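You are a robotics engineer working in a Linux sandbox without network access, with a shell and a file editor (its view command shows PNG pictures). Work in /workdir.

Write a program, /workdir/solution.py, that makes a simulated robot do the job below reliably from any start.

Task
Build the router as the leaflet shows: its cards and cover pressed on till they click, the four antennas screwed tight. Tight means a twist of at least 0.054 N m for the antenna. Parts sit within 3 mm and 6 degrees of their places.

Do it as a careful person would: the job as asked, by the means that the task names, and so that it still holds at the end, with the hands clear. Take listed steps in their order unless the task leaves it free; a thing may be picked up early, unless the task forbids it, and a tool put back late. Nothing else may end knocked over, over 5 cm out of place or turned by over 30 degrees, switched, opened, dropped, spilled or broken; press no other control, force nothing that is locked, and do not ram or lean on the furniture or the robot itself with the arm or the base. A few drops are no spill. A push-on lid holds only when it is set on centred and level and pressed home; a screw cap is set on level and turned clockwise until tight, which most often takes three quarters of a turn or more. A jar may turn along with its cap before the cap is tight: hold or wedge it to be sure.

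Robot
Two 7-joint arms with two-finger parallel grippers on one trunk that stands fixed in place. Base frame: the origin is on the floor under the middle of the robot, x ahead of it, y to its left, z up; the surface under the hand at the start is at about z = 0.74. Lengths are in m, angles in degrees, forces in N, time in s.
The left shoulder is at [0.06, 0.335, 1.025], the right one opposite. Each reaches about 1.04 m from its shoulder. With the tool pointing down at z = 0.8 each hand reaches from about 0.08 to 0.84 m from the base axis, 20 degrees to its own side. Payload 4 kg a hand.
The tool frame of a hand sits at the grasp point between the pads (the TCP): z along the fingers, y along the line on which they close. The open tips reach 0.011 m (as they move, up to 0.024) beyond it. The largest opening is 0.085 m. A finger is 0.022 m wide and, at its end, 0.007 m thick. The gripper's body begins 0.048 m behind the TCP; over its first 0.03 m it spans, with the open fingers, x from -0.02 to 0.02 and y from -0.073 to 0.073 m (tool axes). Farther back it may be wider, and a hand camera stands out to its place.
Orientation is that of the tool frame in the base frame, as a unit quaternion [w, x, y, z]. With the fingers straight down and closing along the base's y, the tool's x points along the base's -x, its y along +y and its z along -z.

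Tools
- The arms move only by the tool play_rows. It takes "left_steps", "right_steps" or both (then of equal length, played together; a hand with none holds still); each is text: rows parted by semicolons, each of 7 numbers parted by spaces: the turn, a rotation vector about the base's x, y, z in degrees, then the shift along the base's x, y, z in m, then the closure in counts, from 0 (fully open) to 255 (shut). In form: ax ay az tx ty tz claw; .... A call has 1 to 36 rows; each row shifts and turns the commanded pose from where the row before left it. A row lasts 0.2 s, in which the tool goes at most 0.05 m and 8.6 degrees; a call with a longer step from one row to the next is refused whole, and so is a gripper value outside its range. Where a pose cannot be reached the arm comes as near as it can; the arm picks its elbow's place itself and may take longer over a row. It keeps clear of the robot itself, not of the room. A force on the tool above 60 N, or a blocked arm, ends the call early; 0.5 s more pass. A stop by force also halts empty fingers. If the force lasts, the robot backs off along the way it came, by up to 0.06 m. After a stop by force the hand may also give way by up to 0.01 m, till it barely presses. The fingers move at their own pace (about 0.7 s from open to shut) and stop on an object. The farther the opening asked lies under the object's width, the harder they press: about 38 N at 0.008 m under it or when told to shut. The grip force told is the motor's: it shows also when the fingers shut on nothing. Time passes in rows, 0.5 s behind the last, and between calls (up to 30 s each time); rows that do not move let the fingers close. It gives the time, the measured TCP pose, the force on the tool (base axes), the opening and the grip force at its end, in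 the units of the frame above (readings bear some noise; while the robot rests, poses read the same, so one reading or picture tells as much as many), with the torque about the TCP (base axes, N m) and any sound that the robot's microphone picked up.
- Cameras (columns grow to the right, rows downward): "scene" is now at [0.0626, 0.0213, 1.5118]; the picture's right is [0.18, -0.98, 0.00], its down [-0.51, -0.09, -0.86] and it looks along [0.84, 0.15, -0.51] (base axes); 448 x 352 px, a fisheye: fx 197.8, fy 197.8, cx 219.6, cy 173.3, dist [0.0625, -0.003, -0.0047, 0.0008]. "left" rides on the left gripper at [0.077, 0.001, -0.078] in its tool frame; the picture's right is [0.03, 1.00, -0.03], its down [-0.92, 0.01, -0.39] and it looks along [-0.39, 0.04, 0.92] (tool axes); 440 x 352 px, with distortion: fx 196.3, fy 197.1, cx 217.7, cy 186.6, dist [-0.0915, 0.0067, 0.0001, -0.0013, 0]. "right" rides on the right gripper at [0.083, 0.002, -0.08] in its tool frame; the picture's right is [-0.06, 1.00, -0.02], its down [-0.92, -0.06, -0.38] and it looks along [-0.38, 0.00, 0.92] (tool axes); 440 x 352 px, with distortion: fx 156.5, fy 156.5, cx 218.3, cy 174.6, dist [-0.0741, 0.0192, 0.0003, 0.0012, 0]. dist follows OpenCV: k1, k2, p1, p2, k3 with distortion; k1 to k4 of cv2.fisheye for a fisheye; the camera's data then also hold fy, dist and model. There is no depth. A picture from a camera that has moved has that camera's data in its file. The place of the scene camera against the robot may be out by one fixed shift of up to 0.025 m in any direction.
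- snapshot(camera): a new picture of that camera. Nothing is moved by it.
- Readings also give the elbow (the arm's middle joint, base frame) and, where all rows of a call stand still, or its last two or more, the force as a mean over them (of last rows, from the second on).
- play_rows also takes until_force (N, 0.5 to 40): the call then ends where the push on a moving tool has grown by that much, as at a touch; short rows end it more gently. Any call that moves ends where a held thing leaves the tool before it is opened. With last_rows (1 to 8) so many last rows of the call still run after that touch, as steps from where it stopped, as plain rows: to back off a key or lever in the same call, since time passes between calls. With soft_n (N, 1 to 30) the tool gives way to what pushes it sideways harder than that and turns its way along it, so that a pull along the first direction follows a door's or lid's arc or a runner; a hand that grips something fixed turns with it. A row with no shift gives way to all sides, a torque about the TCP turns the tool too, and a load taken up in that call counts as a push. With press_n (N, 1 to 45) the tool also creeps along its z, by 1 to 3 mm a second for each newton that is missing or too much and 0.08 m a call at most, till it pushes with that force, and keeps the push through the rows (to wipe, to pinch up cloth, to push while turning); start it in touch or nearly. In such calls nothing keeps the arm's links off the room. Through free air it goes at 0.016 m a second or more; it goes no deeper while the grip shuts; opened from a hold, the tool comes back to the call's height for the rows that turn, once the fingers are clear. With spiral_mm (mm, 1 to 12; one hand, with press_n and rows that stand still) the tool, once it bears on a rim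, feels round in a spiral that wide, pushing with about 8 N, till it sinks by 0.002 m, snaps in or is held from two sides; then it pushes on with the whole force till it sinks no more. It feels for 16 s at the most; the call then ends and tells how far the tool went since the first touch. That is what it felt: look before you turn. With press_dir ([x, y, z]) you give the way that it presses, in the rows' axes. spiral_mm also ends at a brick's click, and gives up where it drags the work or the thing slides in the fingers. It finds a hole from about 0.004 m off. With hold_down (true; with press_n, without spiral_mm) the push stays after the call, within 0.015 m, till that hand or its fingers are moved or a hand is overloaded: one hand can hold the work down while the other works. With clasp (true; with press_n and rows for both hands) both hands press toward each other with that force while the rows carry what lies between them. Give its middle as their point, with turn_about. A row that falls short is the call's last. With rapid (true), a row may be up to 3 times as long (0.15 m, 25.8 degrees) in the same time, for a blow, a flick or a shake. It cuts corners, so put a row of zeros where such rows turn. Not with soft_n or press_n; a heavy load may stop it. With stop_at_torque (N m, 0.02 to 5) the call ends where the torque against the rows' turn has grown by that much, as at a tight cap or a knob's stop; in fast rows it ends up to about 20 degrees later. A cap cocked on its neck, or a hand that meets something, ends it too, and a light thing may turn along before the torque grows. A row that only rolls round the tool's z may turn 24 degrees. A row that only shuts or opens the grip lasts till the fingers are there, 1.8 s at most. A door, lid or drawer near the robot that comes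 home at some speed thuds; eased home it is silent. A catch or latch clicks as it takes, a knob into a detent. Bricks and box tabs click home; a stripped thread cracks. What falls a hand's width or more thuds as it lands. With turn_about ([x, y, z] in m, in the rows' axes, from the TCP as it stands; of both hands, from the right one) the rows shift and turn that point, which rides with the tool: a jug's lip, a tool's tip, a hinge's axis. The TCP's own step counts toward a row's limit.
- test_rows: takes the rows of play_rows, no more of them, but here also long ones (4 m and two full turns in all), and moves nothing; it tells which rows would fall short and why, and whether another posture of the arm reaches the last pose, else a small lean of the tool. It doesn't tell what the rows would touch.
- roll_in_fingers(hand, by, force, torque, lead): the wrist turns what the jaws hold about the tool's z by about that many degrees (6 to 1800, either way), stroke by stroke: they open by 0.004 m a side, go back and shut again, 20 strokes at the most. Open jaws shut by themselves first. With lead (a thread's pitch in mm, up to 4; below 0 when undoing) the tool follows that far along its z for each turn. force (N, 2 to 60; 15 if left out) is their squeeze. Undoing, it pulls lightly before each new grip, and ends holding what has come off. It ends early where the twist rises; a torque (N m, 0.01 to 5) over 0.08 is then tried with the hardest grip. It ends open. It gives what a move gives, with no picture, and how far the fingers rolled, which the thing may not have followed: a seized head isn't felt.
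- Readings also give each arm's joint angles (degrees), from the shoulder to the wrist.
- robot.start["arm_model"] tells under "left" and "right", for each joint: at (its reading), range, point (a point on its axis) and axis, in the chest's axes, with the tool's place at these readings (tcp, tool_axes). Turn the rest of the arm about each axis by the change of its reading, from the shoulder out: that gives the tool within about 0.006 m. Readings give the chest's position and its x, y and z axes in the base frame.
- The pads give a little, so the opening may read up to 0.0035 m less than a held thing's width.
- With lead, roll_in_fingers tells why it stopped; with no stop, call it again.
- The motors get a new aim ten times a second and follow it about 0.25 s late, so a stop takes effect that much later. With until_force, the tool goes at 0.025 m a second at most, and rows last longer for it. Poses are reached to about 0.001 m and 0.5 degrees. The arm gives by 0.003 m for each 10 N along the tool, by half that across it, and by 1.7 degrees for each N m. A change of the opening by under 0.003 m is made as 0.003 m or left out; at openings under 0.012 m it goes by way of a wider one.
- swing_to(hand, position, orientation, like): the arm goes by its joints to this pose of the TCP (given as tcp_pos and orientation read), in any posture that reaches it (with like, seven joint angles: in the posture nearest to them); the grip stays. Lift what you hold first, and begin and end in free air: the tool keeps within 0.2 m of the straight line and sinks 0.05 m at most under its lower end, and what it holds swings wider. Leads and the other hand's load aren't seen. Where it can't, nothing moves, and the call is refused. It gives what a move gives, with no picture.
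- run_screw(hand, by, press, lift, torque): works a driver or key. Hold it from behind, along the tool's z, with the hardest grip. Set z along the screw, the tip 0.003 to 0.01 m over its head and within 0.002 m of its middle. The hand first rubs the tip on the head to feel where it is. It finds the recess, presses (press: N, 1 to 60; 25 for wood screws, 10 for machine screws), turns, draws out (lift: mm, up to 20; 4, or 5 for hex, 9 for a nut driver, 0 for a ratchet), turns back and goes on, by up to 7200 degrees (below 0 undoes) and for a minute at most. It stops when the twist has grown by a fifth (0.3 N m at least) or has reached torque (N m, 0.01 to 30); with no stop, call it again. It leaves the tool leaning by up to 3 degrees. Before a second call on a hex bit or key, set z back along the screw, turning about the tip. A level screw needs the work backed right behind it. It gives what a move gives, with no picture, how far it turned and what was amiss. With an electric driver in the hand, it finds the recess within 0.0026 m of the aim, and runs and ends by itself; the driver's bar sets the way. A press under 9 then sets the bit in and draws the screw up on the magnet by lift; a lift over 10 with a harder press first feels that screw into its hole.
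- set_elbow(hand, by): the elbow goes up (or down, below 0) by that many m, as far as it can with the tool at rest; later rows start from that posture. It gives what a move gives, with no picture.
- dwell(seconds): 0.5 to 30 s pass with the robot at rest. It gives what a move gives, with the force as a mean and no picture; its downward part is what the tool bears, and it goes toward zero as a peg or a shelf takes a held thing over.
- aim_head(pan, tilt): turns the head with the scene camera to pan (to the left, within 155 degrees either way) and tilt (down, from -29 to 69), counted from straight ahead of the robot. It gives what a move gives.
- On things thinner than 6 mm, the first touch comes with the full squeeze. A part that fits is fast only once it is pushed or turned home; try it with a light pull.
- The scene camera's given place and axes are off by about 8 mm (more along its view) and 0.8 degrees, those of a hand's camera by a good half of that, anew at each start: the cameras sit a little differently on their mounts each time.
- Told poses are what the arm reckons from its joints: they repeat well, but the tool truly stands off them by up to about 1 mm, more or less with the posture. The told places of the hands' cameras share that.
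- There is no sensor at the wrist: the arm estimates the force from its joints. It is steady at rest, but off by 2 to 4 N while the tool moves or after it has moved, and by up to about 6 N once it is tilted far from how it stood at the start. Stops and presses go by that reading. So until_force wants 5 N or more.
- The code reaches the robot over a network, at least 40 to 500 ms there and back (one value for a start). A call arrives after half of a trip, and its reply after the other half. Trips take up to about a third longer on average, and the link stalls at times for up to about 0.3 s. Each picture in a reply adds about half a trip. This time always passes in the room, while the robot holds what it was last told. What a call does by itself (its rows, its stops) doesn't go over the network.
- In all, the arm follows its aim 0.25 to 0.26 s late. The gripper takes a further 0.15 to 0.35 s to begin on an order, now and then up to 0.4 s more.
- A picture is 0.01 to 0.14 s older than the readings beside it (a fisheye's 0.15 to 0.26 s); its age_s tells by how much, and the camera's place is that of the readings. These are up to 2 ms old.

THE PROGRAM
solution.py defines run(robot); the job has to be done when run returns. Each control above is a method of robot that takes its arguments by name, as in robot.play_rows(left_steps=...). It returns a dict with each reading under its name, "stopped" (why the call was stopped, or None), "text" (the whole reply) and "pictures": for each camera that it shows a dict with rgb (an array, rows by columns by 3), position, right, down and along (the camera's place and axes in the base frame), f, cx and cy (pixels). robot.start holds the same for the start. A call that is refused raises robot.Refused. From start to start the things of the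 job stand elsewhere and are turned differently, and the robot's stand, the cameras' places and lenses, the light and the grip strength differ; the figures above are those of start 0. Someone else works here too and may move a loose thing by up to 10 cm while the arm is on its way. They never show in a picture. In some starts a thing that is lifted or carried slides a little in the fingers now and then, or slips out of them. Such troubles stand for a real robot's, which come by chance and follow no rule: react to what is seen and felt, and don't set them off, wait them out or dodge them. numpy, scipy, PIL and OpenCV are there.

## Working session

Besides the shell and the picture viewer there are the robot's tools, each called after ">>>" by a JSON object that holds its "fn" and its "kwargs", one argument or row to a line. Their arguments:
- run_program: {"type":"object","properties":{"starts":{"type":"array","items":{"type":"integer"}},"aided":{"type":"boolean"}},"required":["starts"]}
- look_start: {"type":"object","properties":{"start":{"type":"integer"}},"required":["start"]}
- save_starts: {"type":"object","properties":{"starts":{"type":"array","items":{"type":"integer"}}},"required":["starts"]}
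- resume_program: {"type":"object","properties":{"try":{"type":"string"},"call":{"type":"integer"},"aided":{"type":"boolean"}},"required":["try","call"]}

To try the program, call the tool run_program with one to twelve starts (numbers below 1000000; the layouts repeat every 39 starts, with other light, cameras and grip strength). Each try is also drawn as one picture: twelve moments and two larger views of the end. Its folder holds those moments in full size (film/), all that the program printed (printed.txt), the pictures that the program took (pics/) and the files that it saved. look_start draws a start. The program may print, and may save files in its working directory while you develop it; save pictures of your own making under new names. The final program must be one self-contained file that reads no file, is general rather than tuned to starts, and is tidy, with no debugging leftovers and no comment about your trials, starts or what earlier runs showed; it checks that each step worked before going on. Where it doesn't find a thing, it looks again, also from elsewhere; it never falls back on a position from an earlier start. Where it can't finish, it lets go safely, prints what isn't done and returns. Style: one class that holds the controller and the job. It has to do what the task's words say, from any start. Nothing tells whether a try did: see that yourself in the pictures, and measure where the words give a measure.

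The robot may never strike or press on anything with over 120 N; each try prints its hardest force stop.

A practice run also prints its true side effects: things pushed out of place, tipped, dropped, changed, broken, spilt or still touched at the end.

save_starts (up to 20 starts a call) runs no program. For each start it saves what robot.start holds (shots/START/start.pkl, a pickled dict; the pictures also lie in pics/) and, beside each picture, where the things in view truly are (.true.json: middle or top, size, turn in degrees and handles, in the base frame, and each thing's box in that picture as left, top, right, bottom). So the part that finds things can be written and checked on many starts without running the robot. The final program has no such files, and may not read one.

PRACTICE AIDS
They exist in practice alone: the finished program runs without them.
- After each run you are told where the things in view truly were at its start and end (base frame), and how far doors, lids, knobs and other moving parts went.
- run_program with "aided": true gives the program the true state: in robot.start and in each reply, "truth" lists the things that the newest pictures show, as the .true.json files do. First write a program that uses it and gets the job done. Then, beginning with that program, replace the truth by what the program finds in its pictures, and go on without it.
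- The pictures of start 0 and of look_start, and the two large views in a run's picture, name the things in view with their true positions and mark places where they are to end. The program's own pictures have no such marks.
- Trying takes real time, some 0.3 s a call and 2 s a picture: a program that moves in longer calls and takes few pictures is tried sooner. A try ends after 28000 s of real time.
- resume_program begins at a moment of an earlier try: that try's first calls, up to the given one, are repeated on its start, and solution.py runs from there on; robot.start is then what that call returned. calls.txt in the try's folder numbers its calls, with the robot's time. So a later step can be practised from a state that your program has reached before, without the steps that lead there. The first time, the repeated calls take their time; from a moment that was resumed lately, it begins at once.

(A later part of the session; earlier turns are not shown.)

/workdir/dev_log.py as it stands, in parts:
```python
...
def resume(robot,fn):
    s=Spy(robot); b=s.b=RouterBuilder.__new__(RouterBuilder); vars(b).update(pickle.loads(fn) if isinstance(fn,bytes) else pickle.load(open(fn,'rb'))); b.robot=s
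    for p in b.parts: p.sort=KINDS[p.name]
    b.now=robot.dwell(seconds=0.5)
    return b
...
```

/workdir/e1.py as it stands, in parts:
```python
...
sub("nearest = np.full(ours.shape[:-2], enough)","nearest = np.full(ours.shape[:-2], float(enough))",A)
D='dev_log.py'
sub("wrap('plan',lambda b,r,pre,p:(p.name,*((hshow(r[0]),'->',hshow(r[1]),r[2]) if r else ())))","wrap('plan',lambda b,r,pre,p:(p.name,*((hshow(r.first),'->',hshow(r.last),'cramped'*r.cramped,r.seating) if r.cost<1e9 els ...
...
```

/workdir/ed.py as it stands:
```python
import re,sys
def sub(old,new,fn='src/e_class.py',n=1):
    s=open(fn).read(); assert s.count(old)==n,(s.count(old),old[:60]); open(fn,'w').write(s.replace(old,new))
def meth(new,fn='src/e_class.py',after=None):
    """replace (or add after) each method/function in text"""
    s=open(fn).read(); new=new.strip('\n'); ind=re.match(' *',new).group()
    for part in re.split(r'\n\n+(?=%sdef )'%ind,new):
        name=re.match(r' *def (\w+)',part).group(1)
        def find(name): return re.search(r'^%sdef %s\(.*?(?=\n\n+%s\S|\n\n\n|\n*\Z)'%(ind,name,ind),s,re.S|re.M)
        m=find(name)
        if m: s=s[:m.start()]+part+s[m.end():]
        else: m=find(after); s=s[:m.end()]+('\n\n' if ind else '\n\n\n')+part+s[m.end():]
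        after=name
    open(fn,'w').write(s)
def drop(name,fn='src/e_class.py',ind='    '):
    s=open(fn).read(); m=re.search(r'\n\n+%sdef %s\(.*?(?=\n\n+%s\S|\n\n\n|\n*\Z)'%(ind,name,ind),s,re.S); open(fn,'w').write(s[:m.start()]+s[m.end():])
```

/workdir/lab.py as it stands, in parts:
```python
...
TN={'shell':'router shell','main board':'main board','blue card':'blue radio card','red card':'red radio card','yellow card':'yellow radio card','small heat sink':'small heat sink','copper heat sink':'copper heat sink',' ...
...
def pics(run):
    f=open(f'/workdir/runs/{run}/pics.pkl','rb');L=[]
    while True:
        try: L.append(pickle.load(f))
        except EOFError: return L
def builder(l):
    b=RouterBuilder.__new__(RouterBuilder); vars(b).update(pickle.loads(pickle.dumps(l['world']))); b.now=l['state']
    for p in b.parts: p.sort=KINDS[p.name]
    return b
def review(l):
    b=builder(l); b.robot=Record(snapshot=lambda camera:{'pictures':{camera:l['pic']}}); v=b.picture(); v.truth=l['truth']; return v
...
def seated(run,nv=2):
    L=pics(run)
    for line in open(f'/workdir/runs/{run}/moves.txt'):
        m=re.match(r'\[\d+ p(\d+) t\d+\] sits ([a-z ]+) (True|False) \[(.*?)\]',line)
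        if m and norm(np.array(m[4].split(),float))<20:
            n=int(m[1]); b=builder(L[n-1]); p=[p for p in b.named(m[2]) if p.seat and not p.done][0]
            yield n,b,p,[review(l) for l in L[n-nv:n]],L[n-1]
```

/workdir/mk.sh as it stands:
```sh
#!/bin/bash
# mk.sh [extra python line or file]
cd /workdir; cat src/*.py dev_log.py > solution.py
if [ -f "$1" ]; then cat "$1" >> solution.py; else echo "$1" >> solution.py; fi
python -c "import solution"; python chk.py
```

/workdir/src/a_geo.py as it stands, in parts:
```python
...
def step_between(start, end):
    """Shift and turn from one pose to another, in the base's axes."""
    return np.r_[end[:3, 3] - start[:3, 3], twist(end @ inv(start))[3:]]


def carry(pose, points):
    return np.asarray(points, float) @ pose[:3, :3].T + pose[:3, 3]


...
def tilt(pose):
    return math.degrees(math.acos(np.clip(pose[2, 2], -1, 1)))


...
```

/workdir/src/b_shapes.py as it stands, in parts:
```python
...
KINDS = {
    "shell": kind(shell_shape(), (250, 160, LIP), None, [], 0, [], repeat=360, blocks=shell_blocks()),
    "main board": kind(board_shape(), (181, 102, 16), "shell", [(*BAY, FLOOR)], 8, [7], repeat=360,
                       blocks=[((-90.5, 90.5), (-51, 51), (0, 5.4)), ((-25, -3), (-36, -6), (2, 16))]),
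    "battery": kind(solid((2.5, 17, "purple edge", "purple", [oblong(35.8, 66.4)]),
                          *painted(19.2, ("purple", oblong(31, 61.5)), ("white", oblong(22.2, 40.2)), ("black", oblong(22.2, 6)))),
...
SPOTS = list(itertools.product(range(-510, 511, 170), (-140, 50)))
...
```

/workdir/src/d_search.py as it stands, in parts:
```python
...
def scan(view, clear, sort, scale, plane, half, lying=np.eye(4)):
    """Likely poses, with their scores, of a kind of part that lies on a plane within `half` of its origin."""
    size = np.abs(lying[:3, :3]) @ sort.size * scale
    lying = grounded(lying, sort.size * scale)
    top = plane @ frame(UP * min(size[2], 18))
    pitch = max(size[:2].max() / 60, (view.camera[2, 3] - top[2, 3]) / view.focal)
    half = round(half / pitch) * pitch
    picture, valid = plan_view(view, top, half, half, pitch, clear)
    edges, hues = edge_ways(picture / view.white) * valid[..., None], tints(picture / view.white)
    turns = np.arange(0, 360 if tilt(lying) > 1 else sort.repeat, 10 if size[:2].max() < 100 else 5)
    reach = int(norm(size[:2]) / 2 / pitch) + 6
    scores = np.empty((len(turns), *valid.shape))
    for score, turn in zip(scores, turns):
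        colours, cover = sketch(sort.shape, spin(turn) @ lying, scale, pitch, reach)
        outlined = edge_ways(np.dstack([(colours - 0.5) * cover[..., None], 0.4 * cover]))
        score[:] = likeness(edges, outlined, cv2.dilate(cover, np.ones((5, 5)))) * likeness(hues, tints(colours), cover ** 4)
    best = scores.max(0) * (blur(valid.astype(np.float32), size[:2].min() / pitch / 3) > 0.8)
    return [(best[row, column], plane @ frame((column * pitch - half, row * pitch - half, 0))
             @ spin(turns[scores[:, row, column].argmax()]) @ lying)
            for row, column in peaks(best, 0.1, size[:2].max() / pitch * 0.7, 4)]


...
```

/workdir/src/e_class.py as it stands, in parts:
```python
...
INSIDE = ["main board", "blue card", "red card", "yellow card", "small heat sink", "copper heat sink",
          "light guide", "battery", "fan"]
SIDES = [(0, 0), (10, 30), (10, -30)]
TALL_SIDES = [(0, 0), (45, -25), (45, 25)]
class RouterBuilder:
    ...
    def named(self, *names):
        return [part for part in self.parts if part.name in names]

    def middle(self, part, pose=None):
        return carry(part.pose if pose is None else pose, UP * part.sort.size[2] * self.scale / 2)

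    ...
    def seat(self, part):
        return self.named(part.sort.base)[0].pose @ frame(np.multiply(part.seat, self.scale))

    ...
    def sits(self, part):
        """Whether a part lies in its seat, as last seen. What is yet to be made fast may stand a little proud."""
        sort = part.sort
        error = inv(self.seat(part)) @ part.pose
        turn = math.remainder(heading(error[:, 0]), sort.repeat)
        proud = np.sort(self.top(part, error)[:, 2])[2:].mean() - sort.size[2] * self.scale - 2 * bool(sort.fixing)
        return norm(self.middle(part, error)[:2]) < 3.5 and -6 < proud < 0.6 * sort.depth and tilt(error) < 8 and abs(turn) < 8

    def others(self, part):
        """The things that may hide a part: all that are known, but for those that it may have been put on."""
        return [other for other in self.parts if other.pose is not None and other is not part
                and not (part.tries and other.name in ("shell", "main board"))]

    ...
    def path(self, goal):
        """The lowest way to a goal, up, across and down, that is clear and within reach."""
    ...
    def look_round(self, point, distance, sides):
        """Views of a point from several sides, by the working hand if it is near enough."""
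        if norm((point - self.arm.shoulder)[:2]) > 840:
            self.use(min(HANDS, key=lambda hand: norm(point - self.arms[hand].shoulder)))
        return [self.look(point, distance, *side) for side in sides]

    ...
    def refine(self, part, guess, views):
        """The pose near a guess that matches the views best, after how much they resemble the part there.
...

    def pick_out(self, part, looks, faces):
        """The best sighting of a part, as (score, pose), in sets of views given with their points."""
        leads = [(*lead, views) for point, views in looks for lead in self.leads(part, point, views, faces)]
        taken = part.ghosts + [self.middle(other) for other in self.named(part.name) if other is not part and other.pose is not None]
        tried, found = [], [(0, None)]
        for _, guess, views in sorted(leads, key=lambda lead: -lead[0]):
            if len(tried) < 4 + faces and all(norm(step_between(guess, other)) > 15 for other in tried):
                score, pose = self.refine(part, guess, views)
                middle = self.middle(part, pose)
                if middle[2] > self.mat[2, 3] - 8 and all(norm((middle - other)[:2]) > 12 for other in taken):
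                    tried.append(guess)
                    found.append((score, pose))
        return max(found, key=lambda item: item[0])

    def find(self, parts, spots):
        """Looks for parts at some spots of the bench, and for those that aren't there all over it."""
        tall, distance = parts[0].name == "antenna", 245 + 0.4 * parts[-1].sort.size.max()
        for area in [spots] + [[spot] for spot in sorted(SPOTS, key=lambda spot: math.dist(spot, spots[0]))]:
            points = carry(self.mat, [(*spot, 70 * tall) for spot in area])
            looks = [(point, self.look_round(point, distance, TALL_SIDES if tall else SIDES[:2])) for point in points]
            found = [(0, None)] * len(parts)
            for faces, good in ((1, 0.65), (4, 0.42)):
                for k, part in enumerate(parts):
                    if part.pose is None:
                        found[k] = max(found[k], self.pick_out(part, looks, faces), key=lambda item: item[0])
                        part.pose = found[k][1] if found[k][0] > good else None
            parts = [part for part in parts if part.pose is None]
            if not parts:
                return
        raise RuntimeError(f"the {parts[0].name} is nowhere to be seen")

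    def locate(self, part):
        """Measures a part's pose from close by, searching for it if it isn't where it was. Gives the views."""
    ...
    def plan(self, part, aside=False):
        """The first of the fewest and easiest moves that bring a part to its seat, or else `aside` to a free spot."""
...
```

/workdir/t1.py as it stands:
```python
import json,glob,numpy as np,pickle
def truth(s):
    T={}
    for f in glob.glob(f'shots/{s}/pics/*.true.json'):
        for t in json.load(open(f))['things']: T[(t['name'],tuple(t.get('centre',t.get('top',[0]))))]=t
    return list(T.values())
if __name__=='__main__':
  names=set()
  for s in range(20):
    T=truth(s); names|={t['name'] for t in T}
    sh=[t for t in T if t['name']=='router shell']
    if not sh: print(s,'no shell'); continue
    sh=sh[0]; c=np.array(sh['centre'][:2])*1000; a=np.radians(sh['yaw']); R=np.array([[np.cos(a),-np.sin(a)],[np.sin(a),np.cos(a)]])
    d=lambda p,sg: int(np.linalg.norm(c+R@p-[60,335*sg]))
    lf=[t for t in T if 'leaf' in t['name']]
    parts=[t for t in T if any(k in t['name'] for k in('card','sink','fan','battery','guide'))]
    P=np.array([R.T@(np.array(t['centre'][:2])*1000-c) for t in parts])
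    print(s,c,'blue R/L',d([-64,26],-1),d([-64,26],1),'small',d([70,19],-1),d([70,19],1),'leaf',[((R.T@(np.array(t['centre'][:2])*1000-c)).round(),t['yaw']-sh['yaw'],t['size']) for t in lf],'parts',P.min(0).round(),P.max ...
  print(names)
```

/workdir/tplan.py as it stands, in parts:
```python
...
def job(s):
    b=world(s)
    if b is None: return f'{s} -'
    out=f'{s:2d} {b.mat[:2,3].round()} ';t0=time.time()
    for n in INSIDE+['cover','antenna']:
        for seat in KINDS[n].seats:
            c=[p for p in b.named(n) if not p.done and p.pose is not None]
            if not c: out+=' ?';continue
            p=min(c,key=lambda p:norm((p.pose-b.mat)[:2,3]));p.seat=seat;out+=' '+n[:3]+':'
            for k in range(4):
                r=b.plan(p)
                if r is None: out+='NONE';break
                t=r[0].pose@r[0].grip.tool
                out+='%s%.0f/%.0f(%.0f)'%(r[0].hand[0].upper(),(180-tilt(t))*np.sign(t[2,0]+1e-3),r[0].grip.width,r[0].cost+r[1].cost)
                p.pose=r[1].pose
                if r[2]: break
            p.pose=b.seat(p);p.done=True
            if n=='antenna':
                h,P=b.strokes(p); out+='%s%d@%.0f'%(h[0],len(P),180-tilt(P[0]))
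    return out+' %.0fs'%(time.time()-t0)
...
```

```bash
cd /workdir && python - <<'E'
from ed import *
sub("""                r=b.plan(p)
                if r is None: out+='NONE';break
""","""                R=b.plan(p); r=(R.first,R.last,R.seating)
                if R.cramped: out+='CRAMP'
                if R.cost>1e9: out+='NONE';break
""",'tplan.py')
sub("for p in b.parts: p.sort=KINDS[p.name]\n","for p in b.parts: p.sort=KINDS[p.name]; vars(p).setdefault('misses',[])\n",'lab.py')
sub("for p in b.parts: p.sort=KINDS[p.name]\n","for p in b.parts: p.sort=KINDS[p.name]; vars(p).setdefault('misses',[])\n",'dev_log.py')
E
time python tplan.py; python - <<'E'
import sys; sys.path.insert(0,'/workdir')
from t1 import truth
for s in (0,39,78,1,40,79):
    print(s,[(t['name'][:4],[round(c*1000) for c in t['centre'][:2]],t['yaw']) for t in sorted(truth(s),key=lambda t:t['name']) if t['name'] in('router shell','main board','cooling fan','router cover')][::2][:5])
E
```

```text
 0 [690.  49.]  mai:R10/20(2) blu:R10/39(3)L0/28(4) red:R20/33(4)L0/28(3) yel:R10/28(3) sma:R10/20(2) sma:R10/20(2) cop:R20/33(4) lig:R20/52(9) bat:R0/63(3) fan:R0/28(3) cov:L0/19(3) ant:L20/11(4)r14@20 ant:L20/11(4)r14@30 ant:L20/11(4)l16@20 ant:L10/11(2)l18@20 1s
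 1 [608.  44.]  mai:R0/22(1) blu:L0/30(4) red:R0/30(2) yel:R0/30(2) sma:R0/22(2) sma:R0/22(2) cop:R0/36(2) lig:R0/9(3) bat:R0/67(4) fan:R0/30(3) cov:L0/20(3) ant:L10/12(2)r26@0 ant:L10/12(2)l20@10 ant:L0/12(2)l26@0 ant:L0/12(2)l26@0 1s
 2 [633. -50.]  mai:R0/21(1) blu:R0/29(4) red:R0/29(2) yel:R0/29(2) sma:R0/21(1) sma:R0/21(2) cop:R0/35(2) lig:R0/9(7) bat:R0/66(4) fan:R0/29(3) cov:R10/20(2) ant:R20/12(3)r26@0 ant:R20/12(3)r26@0 ant:L10/12(2)r18@20 ant:L10/12(2)l20@20 1s
 3 [606.  -7.]  mai:R0/29(2) blu:R0/29(5) red:R0/29(2) yel:R0/29(3) sma:R0/21(2) sma:R0/21(2) cop:R0/35(2) lig:R0/9(4) bat:R10/66(5) fan:R0/29(3) cov:R10/20(2) ant:R20/12(3)r26@0 ant:L10/12(2)r26@0 ant:L10/12(2)l26@0 ant:L0/12(1)l26@0 1s
 4 [612.  44.]  mai:R0/21(1) blu:R10/29(4) red:R0/29(2) yel:R0/29(3) sma:R0/21(2) sma:R0/21(2) cop:R0/34(2) lig:R0/9(3) bat:R0/65(4) fan:R0/29(3) cov:L0/20(2) ant:L10/11(2)r26@0 ant:L10/11(2)l26@0 ant:L0/11(1)l26@0 ant:L0/11(1)l26@0 1s
 5 [561.  63.]  mai:R0/28(2) blu:R0/28(4) red:R10/28(3) yel:R0/28(3) sma:R0/21(2) sma:R0/21(2) cop:R0/34(2) lig:R0/8(3) bat:R0/64(4) fan:R0/28(3) cov:R10/19(2) ant:L0/11(1)r26@0 ant:L0/11(1)r26@0 ant:L0/11(1)l26@0 ant:L0/11(1)l26@0 1s
 6 [614. -12.]  mai:R0/28(2) blu:R0/28(4) red:R0/28(3) yel:R0/28(2) sma:R0/20(1) sma:R0/20(2) cop:R0/33(2) lig:R0/8(3) bat:R10/63(4) fan:R0/28(3) cov:R10/19(2) ant:R20/11(3)r26@0 ant:L10/11(2)r26@0 ant:L10/11(2)l26@0 ant:L0/11(1)l26@0 1s
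 7 [612. -51.]  mai:R0/28(2) blu:R0/28(3) red:R0/28(3) yel:R0/28(3) sma:R10/20(4) sma:R0/20(2) cop:R0/33(2) lig:R0/8(3) bat:R0/63(4) fan:R0/28(3) cov:R0/19(2) ant:R20/11(3)r26@0 ant:L10/11(2)r26@0 ant:L10/11(2)r26@0 ant:L0/11(1)l26@0 1s
 8 [672.  -7.]  mai:R0/29(2) blu:CRAMPR30/40(23)R10/29(4) red:R10/29(3) yel:R0/29(3) sma:CRAMPR20/21(11) sma:R10/21(2) cop:R0/34(2) lig:R0/9(3) bat:R0/65(4) fan:R0/29(3) cov:L0/20(2) ant:R30/11(5)r18@20 ant:L20/11(4)r14@20 ant:L20/11(4)r12@20 ant:L10/11(2)l18@20 1s
 9 [601.  60.]  mai:R0/21(1) blu:R10/29(4) red:R0/34(4)L0/29(3) yel:R10/29(5) sma:R0/21(1) sma:R0/21(2) cop:R0/34(2) lig:R0/9(3) bat:R0/65(4) fan:R0/29(3) cov:L0/20(3) ant:L10/11(2)r26@0 ant:L0/11(1)l26@0 ant:L0/11(1)l26@0 ant:L0/11(1)l26@0 1s
10 [636. -15.]  mai:R0/21(2) blu:R10/28(4) red:R0/34(2)R0/28(2) yel:R0/28(2) sma:R0/21(1) sma:R0/21(2) cop:R0/34(2) lig:R0/8(3) bat:R0/64(4) fan:R0/28(3) cov:L0/19(2) ant:L20/11(4)r26@0 ant:L20/11(4)r20@20 ant:L10/11(2)r16@20 ant:L10/11(2)l26@0 1s
11 [607.  84.]  mai:R0/21(1) blu:R10/28(5) red:L0/28(3) yel:R0/28(3) sma:R0/21(2) sma:R0/21(1) cop:R10/34(3) lig:R0/9(3) bat:R10/35(5) fan:R0/28(3) cov:L0/20(2) ant:L10/11(2)r20@20 ant:L0/11(1)l26@0 ant:L0/11(1)l26@0 ant:L0/11(1)l26@0 1s
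12 [653.   7.]  mai:R0/29(2) blu:R10/29(5) red:R10/29(3) yel:R0/29(2) sma:R0/21(1) sma:R0/21(2) cop:R10/34(3) lig:R0/9(3) bat:R0/65(3) fan:R0/29(3) cov:L0/20(3) ant:L20/11(4)r20@20 ant:L20/11(4)r16@20 ant:L10/11(2)l18@20 ant:L10/11(2)l20@20 1s
13 -
14 [713. 113.]  mai:L-10/21(5) blu:L0/28(4) red:L10/28(3) yel:R30/28(7) sma:R20/21(4) sma:R30/21(7) cop:L20/34(5) lig:R20/9(5) bat:R10/35(5) fan:R10/28(5) cov:L0/20(3) ant:L20/11(4)r10@30 ant:L20/11(4)l12@20 ant:L20/11(4)l14@20 ant:L10/11(2)l16@20 1s
15 -
16 -
17 -
18 -
19 -
0 [('cool', [624, -293], 164.0), ('rout', [602, 322], -95.0)]
39 [('cool', [624, -293], 164.0), ('rout', [602, 322], -95.0)]
78 [('cool', [624, -293], 164.0), ('rout', [602, 322], -95.0)]
1 [('cool', [729, -296], -4.0), ('rout', [490, 328], -90.0)]
40 [('cool', [729, -296], -4.0), ('rout', [490, 328], -90.0)]
79 [('cool', [729, -296], -4.0), ('rout', [490, 328], -90.0)]
real	0m8.841s
user	0m15.168s
sys	0m0.360s
```

```bash
cd /workdir && cat > t19.py <<'E'
from lab import *
from multiprocessing import Pool
def job(run):
    out=run+': '
    for n,b,p,views,l in seated(run,3):
        t0=time.time(); sc,p.pose=b.refine(p,p.pose,views[-2:] if p.name!='antenna' else views)
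        e=inv(b.seat(p))@p.pose
        out+=' %s %.2f %s(%.1f %.1f %.1f/%.0f)'%(p.name[:3],sc,'ok' if b.sits(p) else 'NO',*e[:3,3],tilt(e))
    return out
if __name__=='__main__':
  with Pool(2) as pool: print('\n'.join(pool.map(job,['015_start%d'%s for s in (0,1,3,5,8,14)])))
E
time python t19.py; grep -n "pick_out\|calibrate\|===" runs/015_start0/moves.txt | head -24 | cut -c1-90
```

```text
015_start0:  mai 0.81 ok(-0.1 0.6 3.1/1) blu 0.92 ok(-0.3 0.4 1.7/1) red 0.92 ok(0.0 0.4 1.5/1) yel 0.94 ok(0.4 0.8 2.6/0) sma 0.73 ok(1.0 -2.6 0.0/0) sma 0.58 ok(-0.8 0.7 0.0/0) cop 0.79 NO(-0.1 0.4 3.6/0) cop 0.81 ok(-1.3 0.7 0.0/0) lig 0.82 ok(0.1 0.7 2.4/0) lig 0.80 ok(-0.4 0.9 2.3/1) lig 0.84 ok(-0.3 0.6 2.1/0) bat 0.85 ok(-1.9 0.3 1.3/2) fan 0.52 ok(-0.7 0.0 0.0/0) cov 0.84 ok(0.2 0.9 1.0/0) ant 0.61 ok(-0.8 -0.5 0.0/0) ant 0.47 ok(-0.1 -1.7 -0.0/0) ant 0.58 ok(-0.2 1.1 0.0/0) ant 0.49 ok(0.6 -0.5 0.0/0)
015_start1:  mai 0.79 ok(0.2 0.7 0.3/2) blu 0.94 ok(0.8 0.9 1.8/1) red 0.91 ok(-0.1 0.9 2.0/1) yel 0.92 ok(-0.5 1.1 2.3/3) sma 0.87 ok(-0.4 1.2 1.2/2) sma 0.87 ok(-0.5 1.3 0.0/0) sma 0.82 ok(0.7 -2.7 1.5/2) cop 0.89 ok(-0.3 0.0 0.0/0) lig 0.88 ok(-0.0 1.3 2.0/1) lig 0.85 NO(12.2 4.2 7.7/1) lig 0.84 ok(-0.4 2.0 1.9/1) lig 0.80 ok(-0.1 1.7 1.9/1) bat 0.88 ok(-1.1 -0.0 2.4/2) fan 0.64 ok(0.2 0.6 1.1/3) cov 0.75 ok(0.5 0.0 1.6/0) ant 0.52 ok(-0.2 -1.0 -0.0/0) ant 0.54 ok(0.3 -1.1 -0.0/0) ant 0.75 NO(-1.5 -1.7 7.0/1) ant 0.72 ok(-0.8 -2.0 2.9/1)
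015_start3:  mai 0.82 ok(-0.5 -0.3 1.6/0) red 0.93 ok(0.1 -0.1 2.4/1) yel 0.94 ok(0.1 -0.3 2.2/2) sma 0.67 ok(0.5 -0.1 0.0/0) sma 0.60 ok(-1.9 -0.9 0.0/0) cop 0.81 ok(0.4 0.5 1.5/1) bat 0.90 ok(-0.1 0.0 0.0/0) fan 0.60 NO(0.3 1.2 2.2/4) cov 0.80 ok(-1.4 0.6 2.1/0) ant 0.68 ok(1.6 -3.3 3.8/0) ant 0.62 ok(-0.7 -2.7 -0.0/0) ant 0.58 ok(0.4 -1.9 0.0/0) ant 0.72 ok(0.3 -3.3 0.0/0)
015_start5:  mai 0.79 ok(-0.2 -0.1 2.0/1) blu 0.89 ok(-1.5 1.5 1.7/2) red 0.89 ok(2.3 -0.8 1.4/2) yel 0.88 ok(-0.4 -0.2 1.8/2) sma 0.78 ok(-0.6 0.6 0.0/0) sma 0.74 ok(-0.5 -0.3 0.0/0) cop 0.87 ok(-0.1 1.1 0.0/0) lig 0.79 ok(0.7 0.3 2.1/1) lig 0.65 ok(-0.2 2.4 0.0/0) lig 0.79 ok(0.1 0.1 2.0/0) lig 0.76 ok(0.4 0.6 2.2/1) lig 0.77 NO(-5.7 5.0 7.6/0) lig 0.85 ok(0.2 0.3 1.9/2) lig 0.71 ok(-0.2 1.5 0.0/0) bat 0.88 ok(-1.4 0.1 2.4/3) fan 0.61 NO(-0.4 0.6 2.0/3) fan 0.63 NO(-0.9 0.9 1.9/5) fan 0.62 ok(-0.5 0.5 1.2/3) cov 0.75 ok(-1.8 0.0 1.5/1) ant 0.56 ok(-0.4 0.4 1.7/0) ant 0.51 ok(0.0 -0.6 -0.0/0) ant 0.58 ok(0.4 -0.6 0.0/0) ant 0.53 ok(0.7 -0.7 0.0/0)
015_start8:  mai 0.84 ok(0.3 1.3 1.9/0) blu 0.92 ok(0.5 0.8 1.9/1) red 0.94 ok(0.3 0.5 1.8/1) yel 0.91 ok(0.3 1.0 1.9/1) sma 0.72 ok(-0.1 0.5 0.0/0) sma 0.61 ok(-0.7 -1.0 0.0/0) cop 0.67 ok(-0.4 -2.0 0.0/0) cop 0.68 ok(-1.2 0.5 0.0/0) cop 0.62 NO(-1.6 -4.2 0.0/0) cop 0.70 NO(-0.7 1.0 3.9/2) cop 0.64 NO(-1.6 -2.7 3.7/1) cop 0.68 ok(-1.0 1.4 0.0/0) cop 0.59 NO(-2.1 -4.7 0.0/0) cop 0.77 NO(-2.6 0.2 4.6/2) cop 0.73 NO(-4.5 3.0 -0.0/0) lig 0.84 NO(-0.5 0.9 3.5/0) bat 0.92 ok(-1.6 0.6 2.9/2) bat 0.92 ok(-1.9 -0.1 2.2/4) fan 0.57 NO(2.8 -3.5 1.5/2) cov 0.87 ok(0.7 0.6 0.0/0) ant 0.76 ok(0.2 -1.3 -0.0/0) ant 0.65 ok(0.2 -2.9 -0.0/0) ant 0.56 ok(0.3 -1.3 -0.0/0) ant 0.57 ok(0.3 -2.6 -0.0/0)
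015_start14:  mai 0.78 ok(-0.5 -1.5 0.6/1) blu 0.92 ok(-1.0 -1.0 2.6/1) red 0.94 ok(-0.4 0.6 2.5/1) yel 0.91 ok(2.2 -1.7 3.8/1) sma 0.84 ok(-2.4 0.3 1.6/1) cop 0.81 ok(-0.0 0.1 0.0/0) lig 0.79 ok(-1.3 1.0 2.1/1) bat 0.83 ok(-1.7 0.2 1.6/6) fan 0.58 ok(-1.4 -0.5 0.0/0) cov 0.77 ok(0.6 0.4 1.4/0) ant 0.51 ok(-0.1 -1.7 0.0/0) ant 0.51 ok(0.7 -2.8 0.4/1) ant 0.56 ok(0.9 -1.5 0.0/0) ant 0.65 NO(1.2 -2.6 6.1/0)
3:[18 p8 t40] calibrate right 0.9273 [ 2.39 -2.59  2.23  0.01  0.37  0.05] err [-0.2 -0.8 
4:[33 p15 t73] calibrate left 0.9273 [ 4.38 -1.4   2.63 -0.26 -0.29  0.02] err [ 0.1 -0.9 
10:[37 p17 t86] pick_out antenna 0.88
17:[37 p17 t86] pick_out antenna 0.87
25:[37 p17 t86] pick_out antenna 0.86
34:[37 p17 t86] pick_out antenna 0.87
39:[41 p19 t93] pick_out cover 0.70
46:[63 p29 t124] pick_out main board 0.85
52:[63 p29 t124] pick_out battery 0.89
58:[63 p29 t124] pick_out blue card 0.89
64:[63 p29 t124] pick_out red card 0.94
70:[63 p29 t124] pick_out yellow card 0.90
76:[63 p29 t124] pick_out copper heat sink 0.80
82:[63 p29 t124] pick_out fan 0.79
88:[63 p29 t124] pick_out light guide 0.76
94:[63 p29 t124] pick_out small heat sink 0.60
100:[63 p29 t124] pick_out small heat sink 0.45
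101:[63 p29 t124] === install main board wall 198
118:[88 p35 t195] === install blue card wall 272
153:[139 p45 t279] === install red card wall 387
188:[191 p55 t372] === install yellow card wall 515
210:[223 p61 t428] === install small heat sink wall 601
214:[227 p63 t432] pick_out small heat sink 0.58
232:[247 p67 t471] === install small heat sink wall 681
real	0m13.445s
user	0m25.067s
sys	0m0.971s
```

```bash
cd /workdir && cat > t20.py <<'E'
from lab import *
from multiprocessing import Pool
def job(run):
    L=pics(run); b=builder(L[15]); k=[15]; out=run+': '; t0=time.time()
    def lr(point,d,sides):
        n=2; v=[review(l) for l in L[k[0]:k[0]+n]]; k[0]+=n
        if k[0]>29: raise RuntimeError('more')
        return [v[0]]+v if len(sides)==3 else v
    b.look_round=lr
    po=b.pick_out; log=[]
    def pick(part,looks,faces):
        r=po(part,looks,faces); 
        T=[t for l in L[:30] for t in l['truth'] if t['name']==TN[part.name]]
        e=min(norm(np.array(t['centre'])*1000-b.middle(part,r[1])) for t in T) if r[1] is not None else -1
        log.append('%s%d %.2f/%.0f'%(part.name[:3],faces,r[0],e)); return r
    b.pick_out=pick
    try:
        b.find(b.named("antenna"), [(-290, 30)])
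        b.find(b.named("cover"), [(-280, -80)])
        b.find(b.named(*INSIDE), [(250, 70), (420, 70), (420, -120), (250, -120), (50, -150)])
    except RuntimeError as e: log.append(str(e))
    return out+' '.join(log)+' %.0fs'%(time.time()-t0)
if __name__=='__main__':
  with Pool(2) as pool: print('\n'.join(pool.map(job,['015_start%d'%s for s in (0,1,3,5,8,14)])))
E
time python t20.py; grep -n "def survey" -A22 old/*.py 2>/dev/null | grep -n "find\|250" | head; ls old
```

```text
015_start0: ant1 0.89/2 ant1 0.87/1 ant1 0.87/1 ant1 0.87/1 cov1 0.70/1 mai1 0.85/1 bat1 0.89/1 blu1 0.89/1 red1 0.95/1 yel1 0.90/1 cop1 0.80/0 fan1 0.79/1 lig1 0.75/1 sma1 0.62/1 sma1 0.62/1 sma4 0.62/1 sma4 0.47/1 65s
015_start1: ant1 0.87/1 ant1 0.85/0 ant1 0.85/1 ant1 0.85/1 cov1 0.60/1 cov4 0.60/1 mai1 0.86/1 bat1 0.87/1 blu1 0.90/1 red1 0.86/1 yel1 0.86/1 cop1 0.80/1 fan1 0.84/1 lig1 0.89/1 sma1 0.70/1 sma1 0.53/1 sma4 0.53/1 70s
015_start3: ant1 0.86/2 ant1 0.83/1 ant1 0.82/2 ant1 0.80/1 cov1 0.65/2 mai1 0.88/1 bat1 0.89/1 blu1 0.93/2 red1 0.92/2 yel1 0.51/6 cop1 0.70/1 fan1 0.88/1 lig1 0.83/2 sma1 0.53/1 sma1 0.53/1 yel4 0.53/268 sma4 0.53/1 sma4 0.33/2 80s
015_start5: ant1 0.89/1 ant1 0.83/2 ant1 0.80/1 ant1 0.77/2 cov1 0.76/2 mai1 0.82/3 bat1 0.88/2 blu1 0.96/1 red1 0.92/1 yel1 0.88/1 cop1 0.84/1 fan1 0.82/1 lig1 0.88/1 sma1 0.64/1 sma1 0.64/1 sma4 0.64/1 sma4 0.46/3 70s
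015_start8: ant1 0.89/1 ant1 0.89/1 ant1 0.88/1 ant1 0.86/1 cov1 0.79/2 mai1 0.88/3 bat1 0.92/2 blu1 0.88/1 red1 0.89/2 yel1 0.93/2 cop1 0.83/2 fan1 0.84/2 lig1 0.90/2 sma1 0.65/2 sma1 0.65/2 sma4 0.65/2 sma4 0.00/-1 62s
015_start14: ant1 0.90/1 ant1 0.89/1 ant1 0.84/1 ant1 0.82/1 cov1 0.74/1 mai1 0.83/1 bat1 0.88/2 blu1 0.84/1 red1 0.92/2 yel1 0.95/1 cop1 0.82/2 fan1 0.80/2 lig1 0.80/2 sma1 0.76/1 sma1 0.58/2 sma4 0.58/2 60s
ba.py
m1.py
m2.py
m4.py
m9.pkl
m9c.pkl
real	3m25.724s
user	6m43.197s
sys	0m0.702s
```

```bash
cd /workdir && grep -n "p29.*yellow" runs/015_start3/moves.txt | cut -c1-140; grep -n "refine yellow" runs/015_start3/moves.txt | tail -4 | cut -c1-140; cat t14.py | head -30
```

```text
65:[63 p29 t136] refine yellow card 0.51 2 [390. -70. 741.] err [-3.2  0.5 -5. ] yaw -0.0 tilt 0.0/16
66:[63 p29 t136] refine yellow card 0.34 2 [ 628. -321.  748.] err [ 235.3 -250.1    2.7] yaw -0.7 tilt 0.0/16
67:[63 p29 t136] refine yellow card 0.15 2 [ 379. -100.  741.] err [-13.8 -28.9  -5. ] yaw -11.6 tilt 0.0/16
68:[63 p29 t136] refine yellow card 0.23 2 [ 700. -441.  741.] err [ 306.5 -370.2   -5. ] yaw -12.7 tilt 7.0/16
69:[63 p29 t136] refine yellow card 0.21 2 [ 755. -246.  741.] err [ 361.5 -175.4   -5. ] yaw -10.6 tilt 0.0/16
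70:[63 p29 t136] pick_out yellow card 0.51
69:[63 p29 t136] refine yellow card 0.21 2 [ 755. -246.  741.] err [ 361.5 -175.4   -5. ] yaw -10.6 tilt 0.0/16
248:[254 p75 t459] refine yellow card 0.82 2 [392. -70. 746.] err [-1.   0.1  0.1] yaw -1.1 tilt 11.6/15
251:[257 p76 t466] refine yellow card 0.82 3 [393. -71. 746.] err [-0.2 -0.3 -0.2] yaw -0.5 tilt 15.1/15
262:[275 p79 t496] refine yellow card 0.92 2 [626.  -8. 762.] err [ 0.7  0.  -0.7] yaw -0.2 tilt 0.7/0
# t14.py run:pic:x,y,z(shell frame):half ...  crops around a place in the shell
from lab import *
ims=[];tags=[];C={}
for a in sys.argv[1:]:
    r,ps,pt,h=a.split(':'); L=C[r]=C.get(r) or pics(r)
    for n in map(int,ps.split(',')):
        b=builder(L[n]); v=review(L[n]); w=pt[0]=='w'; P=np.array(pt.strip('w').split(','),float); P=P if w else carry(b.shell.pose@b.zoom,P)
        c=project(v,P); k=int(float(h)*v.focal/carry(inv(v.camera),P)[2])
        im=cv2.getRectSubPix(v.rgb,(2*k,2*k),tuple(c)); ims.append(im/np.percentile(im,98)*240); tags.append(r[-7:]+' %d'%n)
sheet(ims,4,(380,380),'v/a.png',tags)
```

```bash
cd /workdir && python - <<'E'
from ed import *
meth('''
    def pick_out(self, part, looks, faces):
        """The best sighting of a part, as (score, pose), in sets of views given with their points."""
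        def credit(pose):
            return min([share for spot, share in claims if norm((self.middle(part, pose) - spot)[:2]) < 12], default=1)

        claims = [(spot, 0) for spot in part.ghosts]
        claims += [(self.middle(other), 0.7 * (other.name != part.name and not other.done)) for other in self.others(part)]
        leads = [(score * credit(pose), pose, views) for point, views in looks for score, pose in self.leads(part, point, views, faces)]
        tried, found = [], [(0, None)]
        for rough, guess, views in sorted(leads, key=lambda lead: -lead[0]):
            if rough and len(tried) < 4 + faces and all(norm(step_between(guess, other)) > 15 for other in tried):
                tried.append(guess)
                score, pose = self.refine(part, guess, views)
                found.append((score * credit(pose) * (self.middle(part, pose)[2] > self.mat[2, 3] - 8), pose))
        return max(found, key=lambda item: item[0])

    def find(self, parts, spots):
        """Looks for parts at some spots of the bench, and for those that aren't there all over it."""
        tall, distance = parts[0].name == "antenna", 245 + 0.4 * parts[-1].sort.size.max()
        for area in [spots] + [[spot] for spot in sorted(SPOTS, key=lambda spot: math.dist(spot, spots[0]))]:
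            points = carry(self.mat, [(*spot, 70 * tall) for spot in area])
            looks = [(point, self.look_round(point, distance, TALL_SIDES if tall else SIDES[:2])) for point in points]
            for (faces, good), part in itertools.product(((1, 0.65), (1, 0.42), (4, 0.42)), parts):
                if part.pose is None:
                    score, pose = self.pick_out(part, looks, faces)
                    part.pose = pose if score > good else None
            parts = [part for part in parts if part.pose is None]
            if not parts:
                return
        raise RuntimeError(f"the {parts[0].name} is nowhere to be seen")
''')
sub("pitch * 0.7, 4)]","pitch * 0.7, 6)]",'src/d_search.py')
E
time python t20.py; ./mk.sh "GO_ON=True"
```

```text
015_start0: ant1 0.89/2 ant1 0.87/1 ant1 0.87/1 ant1 0.87/1 cov1 0.70/1 mai1 0.85/1 bat1 0.89/1 blu1 0.89/1 red1 0.95/1 yel1 0.90/1 cop1 0.80/0 fan1 0.79/1 lig1 0.75/1 sma1 0.62/1 sma1 0.62/1 sma1 0.62/1 sma1 0.45/2 50s
015_start1: ant1 0.87/1 ant1 0.85/0 ant1 0.85/1 ant1 0.85/1 cov1 0.60/1 cov1 0.60/1 mai1 0.86/1 bat1 0.87/1 blu1 0.90/1 red1 0.86/1 yel1 0.86/1 cop1 0.80/1 fan1 0.84/1 lig1 0.89/1 sma1 0.70/1 sma1 0.53/1 sma1 0.53/1 55s
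015_start3: ant1 0.86/2 ant1 0.83/1 ant1 0.82/2 ant1 0.80/1 cov1 0.65/2 mai1 0.88/1 bat1 0.89/1 blu1 0.93/2 red1 0.92/2 yel1 0.51/6 cop1 0.70/1 fan1 0.88/1 lig1 0.83/2 sma1 0.53/1 sma1 0.53/1 yel1 0.51/6 sma1 0.53/1 sma1 0.35/218 sma4 0.33/2 more 60s
015_start5: ant1 0.89/1 ant1 0.83/2 ant1 0.80/1 ant1 0.77/2 cov1 0.76/2 mai1 0.82/3 bat1 0.88/2 blu1 0.96/1 red1 0.92/1 yel1 0.88/1 cop1 0.84/1 fan1 0.82/1 lig1 0.88/1 sma1 0.64/1 sma1 0.64/1 sma1 0.64/1 sma1 0.46/3 50s
015_start8: ant1 0.89/1 ant1 0.89/1 ant1 0.88/1 ant1 0.86/1 cov1 0.79/2 mai1 0.88/3 bat1 0.92/2 blu1 0.88/1 red1 0.89/2 yel1 0.93/2 cop1 0.83/2 fan1 0.84/2 lig1 0.90/2 sma1 0.65/2 sma1 0.65/2 sma1 0.65/2 sma1 0.54/2 45s
015_start14: ant1 0.90/1 ant1 0.89/1 ant1 0.84/1 ant1 0.82/1 cov1 0.74/1 mai1 0.83/1 bat1 0.88/2 blu1 0.84/1 red1 0.92/2 yel1 0.95/1 cop1 0.82/2 fan1 0.80/2 lig1 0.80/2 sma1 0.76/1 sma1 0.58/2 sma1 0.58/2 46s
real	2m37.480s
user	5m5.389s
sys	0m0.982s
```

```bash
cd /workdir && ./mk.sh "STOP_AT=('red card',)"
```

```text
(no output)
```

>>> {"fn": "run_program", "kwargs": {
  "starts": [8],
  "aided": true
}}

```text
start 8: the program ran to its end; ended at 344 s after 169 calls; force stops 0; side effects: none; picture: runs/017_start8/film.png
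truly, at the start (base frame, m): main board middle [0.566, -0.426, 0.764], turned 153.0 degrees; copper heat sink middle [0.714, -0.179, 0.765], turned 25.0 degrees; small heat sink middle [0.785, -0.302, 0.764], turned -160.0 degrees; small heat sink middle [0.851, -0.229, 0.756], turned -92.0 degrees; cooling fan middle [0.646, -0.367, 0.762], turned 171.0 degrees; backup battery middle [0.723, -0.266, 0.766], turned -64.0 degrees; light guide middle [0.558, -0.268, 0.766], turned 69.0 degrees; blue radio card middle [0.894, -0.278, 0.753], turned 163.0 degrees; red radio card middle [0.552, -0.211, 0.761], turned 16.0 degrees; yellow radio card middle [0.665, -0.3, 0.761], turned -18.0 degrees; router cover middle [0.549, 0.26, 0.772], turned -88.0 degrees; antenna middle [0.707, 0.346, 0.823], turned -29.0 degrees; antenna middle [0.687, 0.281, 0.823], turned -129.0 degrees; antenna middle [0.682, 0.254, 0.823], turned -169.0 degrees; antenna middle [0.711, 0.185, 0.823], turned -86.0 degrees; teal router board middle [0.634, -0.01, 0.76], turned -86.0 degrees
truly, at the end (base frame, m): main board middle [0.667, 0.017, 0.774], turned -86.0 degrees; copper heat sink middle [0.714, -0.179, 0.765], turned 25.0 degrees; cooling fan middle [0.646, -0.366, 0.762], turned 171.0 degrees; backup battery middle [0.723, -0.266, 0.766], turned -64.0 degrees; light guide middle [0.558, -0.268, 0.766], turned 68.0 degrees; blue radio card middle [0.686, 0.079, 0.773], turned 94.0 degrees; red radio card middle [0.552, -0.211, 0.761], turned 16.0 degrees; yellow radio card middle [0.665, -0.3, 0.761], turned -18.0 degrees; router cover middle [0.549, 0.26, 0.772], turned -88.0 degrees; antenna middle [0.707, 0.346, 0.823], turned -29.0 degrees; antenna middle [0.687, 0.281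, 0.823], turned -129.0 degrees; antenna middle [0.682, 0.254, 0.823], turned -169.0 degrees; antenna middle [0.711, 0.185, 0.823], turned -86.0 degrees
Stopped: dev stop.
Not done: battery, red card, yellow card, copper heat sink, fan, light guide, small heat sink, small heat sink, cover, antenna, antenna, antenna, antenna.
wall 410 sim 344 pics 55
```

```bash
cd /workdir; python sm.py runs/017_start8; sed -n '/=== install blue/,$p' runs/017_start8/moves.txt | grep -v "play_" | cut -c1-170 | head -50; ./mk.sh "GO_ON=True"
```

```text
# 017_start8
 main@64 R f7.6 sp-5.2 ? ? NO(-0.1 1.7 5.4/4.5) R f1.5 ? ? ok(-0.4 -0.3 1.9/0.8) 
 blue@115 Rrest f-0.3 R f-0.1 ok(0.2 -0.0 -0.0/0.0) snap38 
 red@168 
[115 p43 t244] === install blue card wall 293
[121 p46 t257] refine blue card 0.90 3 [ 893. -276.  748.] err [-0.7  1.6 -0.9] yaw 0.2 tilt 0.0/0
[121 p46 t257] sits blue card False [364.49 189.2  -26.08] 0.0 70.2
[121 p46 t257] plan blue card right cost 18.7 w 40 open 56 lean 30 -> right cost 4.2 w 40 open 56 lean 30 cramped False
[123 p47 t261] refine blue card 0.90 4 [ 893. -276.  748.] err [-0.6  1.6 -0.9] yaw 0.1 tilt 0.0/0
[127 p47 t268] line_up [-0.62 -0.02 -0.04 -0.29 -0.08  0.14]
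[128 p47 t270] feel [-0.42 -0.02 -0.54 -0.26 -0.09  0.04]
[130 p47 t273] take blue card True 40.1 [ 13.  69.  16.  42.  -2.  43. -27.]
[132 p47 t282] feel [-0.31 -0.27 -0.3  -0.1  -0.05  0.11]
[140 p50 t293] refine blue card 0.90 3 [530.   3. 755.] err [-1.4  0.1 -1.3] yaw -0.1 tilt 0.0/0
[140 p50 t293] sits blue card False [  66.55 -159.36  -12.16] 0.0 45.9
[140 p50 t293] plan blue card right cost 1.1 w 29 open 45 lean 10 -> right cost 1.8 w 29 open 38 lean 10  True
[142 p51 t296] refine blue card 0.90 4 [530.   3. 755.] err [-1.4  0.1 -1.3] yaw -0.1 tilt 0.0/0
[146 p51 t303] line_up [ 0.15  0.51  0.19 -0.3   0.02  0.28]
[147 p51 t305] feel [-0.45 -0.39 -0.11 -0.3   0.02  0.28]
[149 p51 t308] take blue card True 28.3 [ 22.  46. -20.  88.  19.  40.   0.]
[151 p52 t311] check_load [-0.  0.  0.  0. -0. -0.] None pre err [-1.3  0.9 -1.5] yaw 0.0 tilt 0.8/1 post err [-1.3  0.9 -1.5] yaw 0.0 tilt 0.8/1
[151 p52 t311] check_base [-1.26 -0.25  0.41] err [-1.6  2.5  0.3] yaw 0.4 tilt 0.8/0
[153 p52 t316] line_up [-0.02 -0.19 -0.29  0.02 -0.11  0.23]
[154 p52 t319] feel [ 0.68  0.11 -0.06  0.02 -0.11  0.23]
[154 p52 t319] lower True
[162 p55 t327] refine blue card 0.89 3 [685.  80. 768.] err [-1.   0.7 -1.7] yaw -0.9 tilt 0.0/0
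[162 p55 t327] check_base [-0.34  0.71  0.13] err [-1.9  0.8  0.3] yaw -0.5 tilt 0.8/0
[162 p55 t327] sits blue card True [ 0.19 -0.01 -0.01] 0.0 -0.4
[164 p55 t333] feel [-1.14  0.09  0.31 -0.26 -0.03  0.07]
[168 p55 t340] press blue card True
[168 p55 t340] === install red card wall 405
```

```bash
cd /workdir && sed -n '/=== install main/,/=== install blue/p' runs/017_start8/moves.txt | grep -v "refine main board 0.[0-3]" | cut -c1-200 | head -50; grep calib runs/017_start8/moves.txt; python t14.py 017_start8:40,41,42,39:-24,-5,12:130
```

```text
[64 p30 t124] === install main board wall 158
[70 p33 t163] refine main board 0.88 3 [ 565. -424.  755.] err [-0.6  2.1 -0.9] yaw 0.1 tilt 0.0/0
[70 p33 t163] sits main board False [ 431.69 -128.93   -9.46] 0.0 -120.8
[70 p33 t163] plan main board right cost 0.8 w 29 open 45 lean 0 -> right cost 1.0 w 29 open 45 lean 0  True
[72 p34 t166] refine main board 0.82 4 [ 565. -424.  755.] err [-0.7  2.2 -0.9] yaw 0.1 tilt 0.0/0
[76 p34 t174] line_up [ 0.45 -0.02  0.29  0.23 -0.06  0.05]
[77 p34 t176]     play_ r {'until_force': 6}  {} F [0.2, -1.3, 2.2] M [0.12, 0.05, 0.07] [ 586.1 -412.1  785.3] w 0.0452 0.0
[77 p34 t176] feel [-0.15 -0.12 -0.21  0.12 -0.03  0.05]
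[79 p34 t180] take main board True 28.3 [-14.  44.  -8.  86.   7.  50. -24.]
[81 p35 t184] check_load [-0.  0.  0.  0.  0. -0.] None pre err [-1.9  0.4 -2. ] yaw -0.1 tilt 0.2/0 post err [-1.9  0.4 -2. ] yaw -0.1 tilt 0.2/0
[81 p35 t184] check_base [-1.17 -1.12 -0.3 ] err [-1.9  0.9 -2.6] yaw -0.4 tilt 0.0/0
[83 p35 t188] line_up [ 0.24 -0.15  1.16  0.19  0.05 -0.33]
[84 p35 t191]     play_ r {'until_force': 6} stopped in row 9 (right hand): the force on the tool changed by as much as was asked; the  {} F [0.1, -0.2, 0.2] M [-0.14, 0.01, -0.03] [644.   29.  802.7]
[85 p35 t193]     play_ r {'until_force': 6} stopped in row 7 (right hand): the force on the tool changed by as much as was asked; the  {} F [-0.1, -0.5, 0.2] M [-0.01, -0.01, -0.07] [643.9  28.9 802.
[85 p35 t193] feel [ 0.84  0.35  7.57  0.44 -0.19 -0.25]
[86 p35 t197]     play_ r {'press_n': 8, 'spiral_mm': 3, 'press_dir': [0, 0, -1]} stopped in row 3 (right hand): it sank and bears again, or is held from two sides; the com {'the right tool went since
[86 p35 t197] lower True
[94 p38 t206] refine main board 0.82 3 [666.  16. 770.] err [-1.9  1.1 -0.2] yaw -0.1 tilt 4.5/5
[94 p38 t206] refine red card 0.11 3 [817.  -0. 748.] err [264.7 210.8  -8.9] yaw -21.3 tilt 0.0/0
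[94 p38 t206] refine red card 0.19 3 [796. 108. 746.] err [245.4 319.4 -10.7] yaw -11.0 tilt 19.8/0
[94 p38 t206] refine red card 0.25 3 [806. -41. 745.] err [255.2 170.2 -11.7] yaw -12.7 tilt 21.8/0
[94 p38 t206] refine red card 0.11 3 [805. 144. 748.] err [252.8 355.2  -8.9] yaw -16.7 tilt 0.0/0
[94 p38 t206] refine red card 0.16 3 [ 815. -102.  753.] err [261.6 108.6  -4.1] yaw -13.2 tilt 20.3/0
[94 p38 t206] pick_out red card 0.25
[94 p38 t206] refine light guide 0.34 3 [821. -10. 748.] err [263.2 258.4  -8.7] yaw 12.3 tilt 0.0/0
[94 p38 t206] refine light guide 0.34 3 [817.  27. 768.] err [259.3 292.7  11. ] yaw 18.0 tilt 11.1/0
[94 p38 t206] refine light guide 0.43 3 [815. 145. 748.] err [257.4 412.6  -8.7] yaw 12.5 tilt 0.0/0
[94 p38 t206] refine light guide 0.47 3 [823. -98. 748.] err [265.1 170.2  -8.7] yaw 24.7 tilt 0.0/0
[94 p38 t206] refine light guide 0.43 3 [816. 166. 748.] err [257.7 433.8  -8.7] yaw 23.8 tilt 0.0/0
[94 p38 t206] pick_out light guide 0.47
[94 p38 t206] check_base [0.77 0.17 0.03] 
[94 p38 t206] sits main board False [-0.13  1.68  5.41] 4.5 -0.7
[94 p38 t206] plan main board right cost 0.7 w 21 open 37 lean 5 -> right cost 0.7 w 21 open 37 lean 0  True
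[96 p39 t214] refine main board 0.74 4 [666.  16. 770.] err [-1.9  1.2 -0.3] yaw -0.2 tilt 4.3/5
[97 p39 t217] line_up [ 0.19  0.14 -0.24 -0.08 -0.49  0.01]
[98 p39 t219]     play_ r {'until_force': 6}  {} F [0.1, -1.0, 1.0] M [0.03, 0.1, 0.0] [642.4  28.5 800.1] w 0.0372 0.1
[98 p39 t219] feel [-0.42  0.07  1.06 -0.08 -0.49  0.01]
[100 p39 t222] take main board True 20.7 [ 30.  60.  -6.  48.   8.  68. -33.]
[102 p40 t224] check_load [-0. -0.  0. -0.  0.  0.] None pre err [-1.   1.3 -0.5] yaw 0.4 tilt 0.3/1 post err [-1.   1.3 -0.5] yaw 0.4 tilt 0.3/1
[102 p40 t224] check_base [ 0.04  0.08 -0.04] err [-1.6  1.1 -2.6] yaw -0.4 tilt 0.1/0
[106 p40 t232] line_up [-0.29 -0.14  0.39  0.12  0.09 -0.12]
[107 p40 t235]     play_ r {'until_force': 6} stopped in row 13 (right hand): the force on the tool changed by as much as was asked; the {} F [1.4, -1.3, 1.7] M [0.17, 0.26, -0.02] [643.1  28.  797.4]
[107 p40 t235] feel [-0.19  0.06  1.5   0.12  0.09 -0.12]
[107 p40 t235] lower True
[115 p43 t244] refine main board 0.83 3 [664.  16. 767.] err [-1.3  1.2  0.3] yaw -0.0 tilt 0.8/0
[115 p43 t244] refine red card 0.08 3 [818.   3. 748.] err [265.7 213.8  -8.9] yaw -22.6 tilt 0.0/0
[115 p43 t244] refine red card 0.14 3 [815.  -6. 748.] err [263.  204.6  -8.9] yaw -16.0 tilt 0.0/0
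[115 p43 t244] refine red card 0.20 3 [796. 106. 747.] err [245.2 316.7 -10. ] yaw -12.0 tilt 20.1/0
[115 p43 t244] refine red card 0.12 3 [805. 142. 748.] err [252.5 353.4  -8.9] yaw -16.4 tilt 0.0/0
[115 p43 t244] refine red card 0.16 3 [814. -91. 753.] err [260.5 121.1  -4.1] yaw -19.2 tilt 23.0/0
[18 p8 t40] calibrate right 0.951 [  3.43  -1.13 -15.68   0.17  -0.34   0.37] err [-1.7  0.3 -2.6] yaw -0.4 tilt 0.0/0
[33 p15 t73] calibrate left 0.951 [ 0.06 -3.37 -0.31 -0.29  0.01  0.08] err [-0.7 -0.2 -2.6] yaw -0.1 tilt 0.0/0
```

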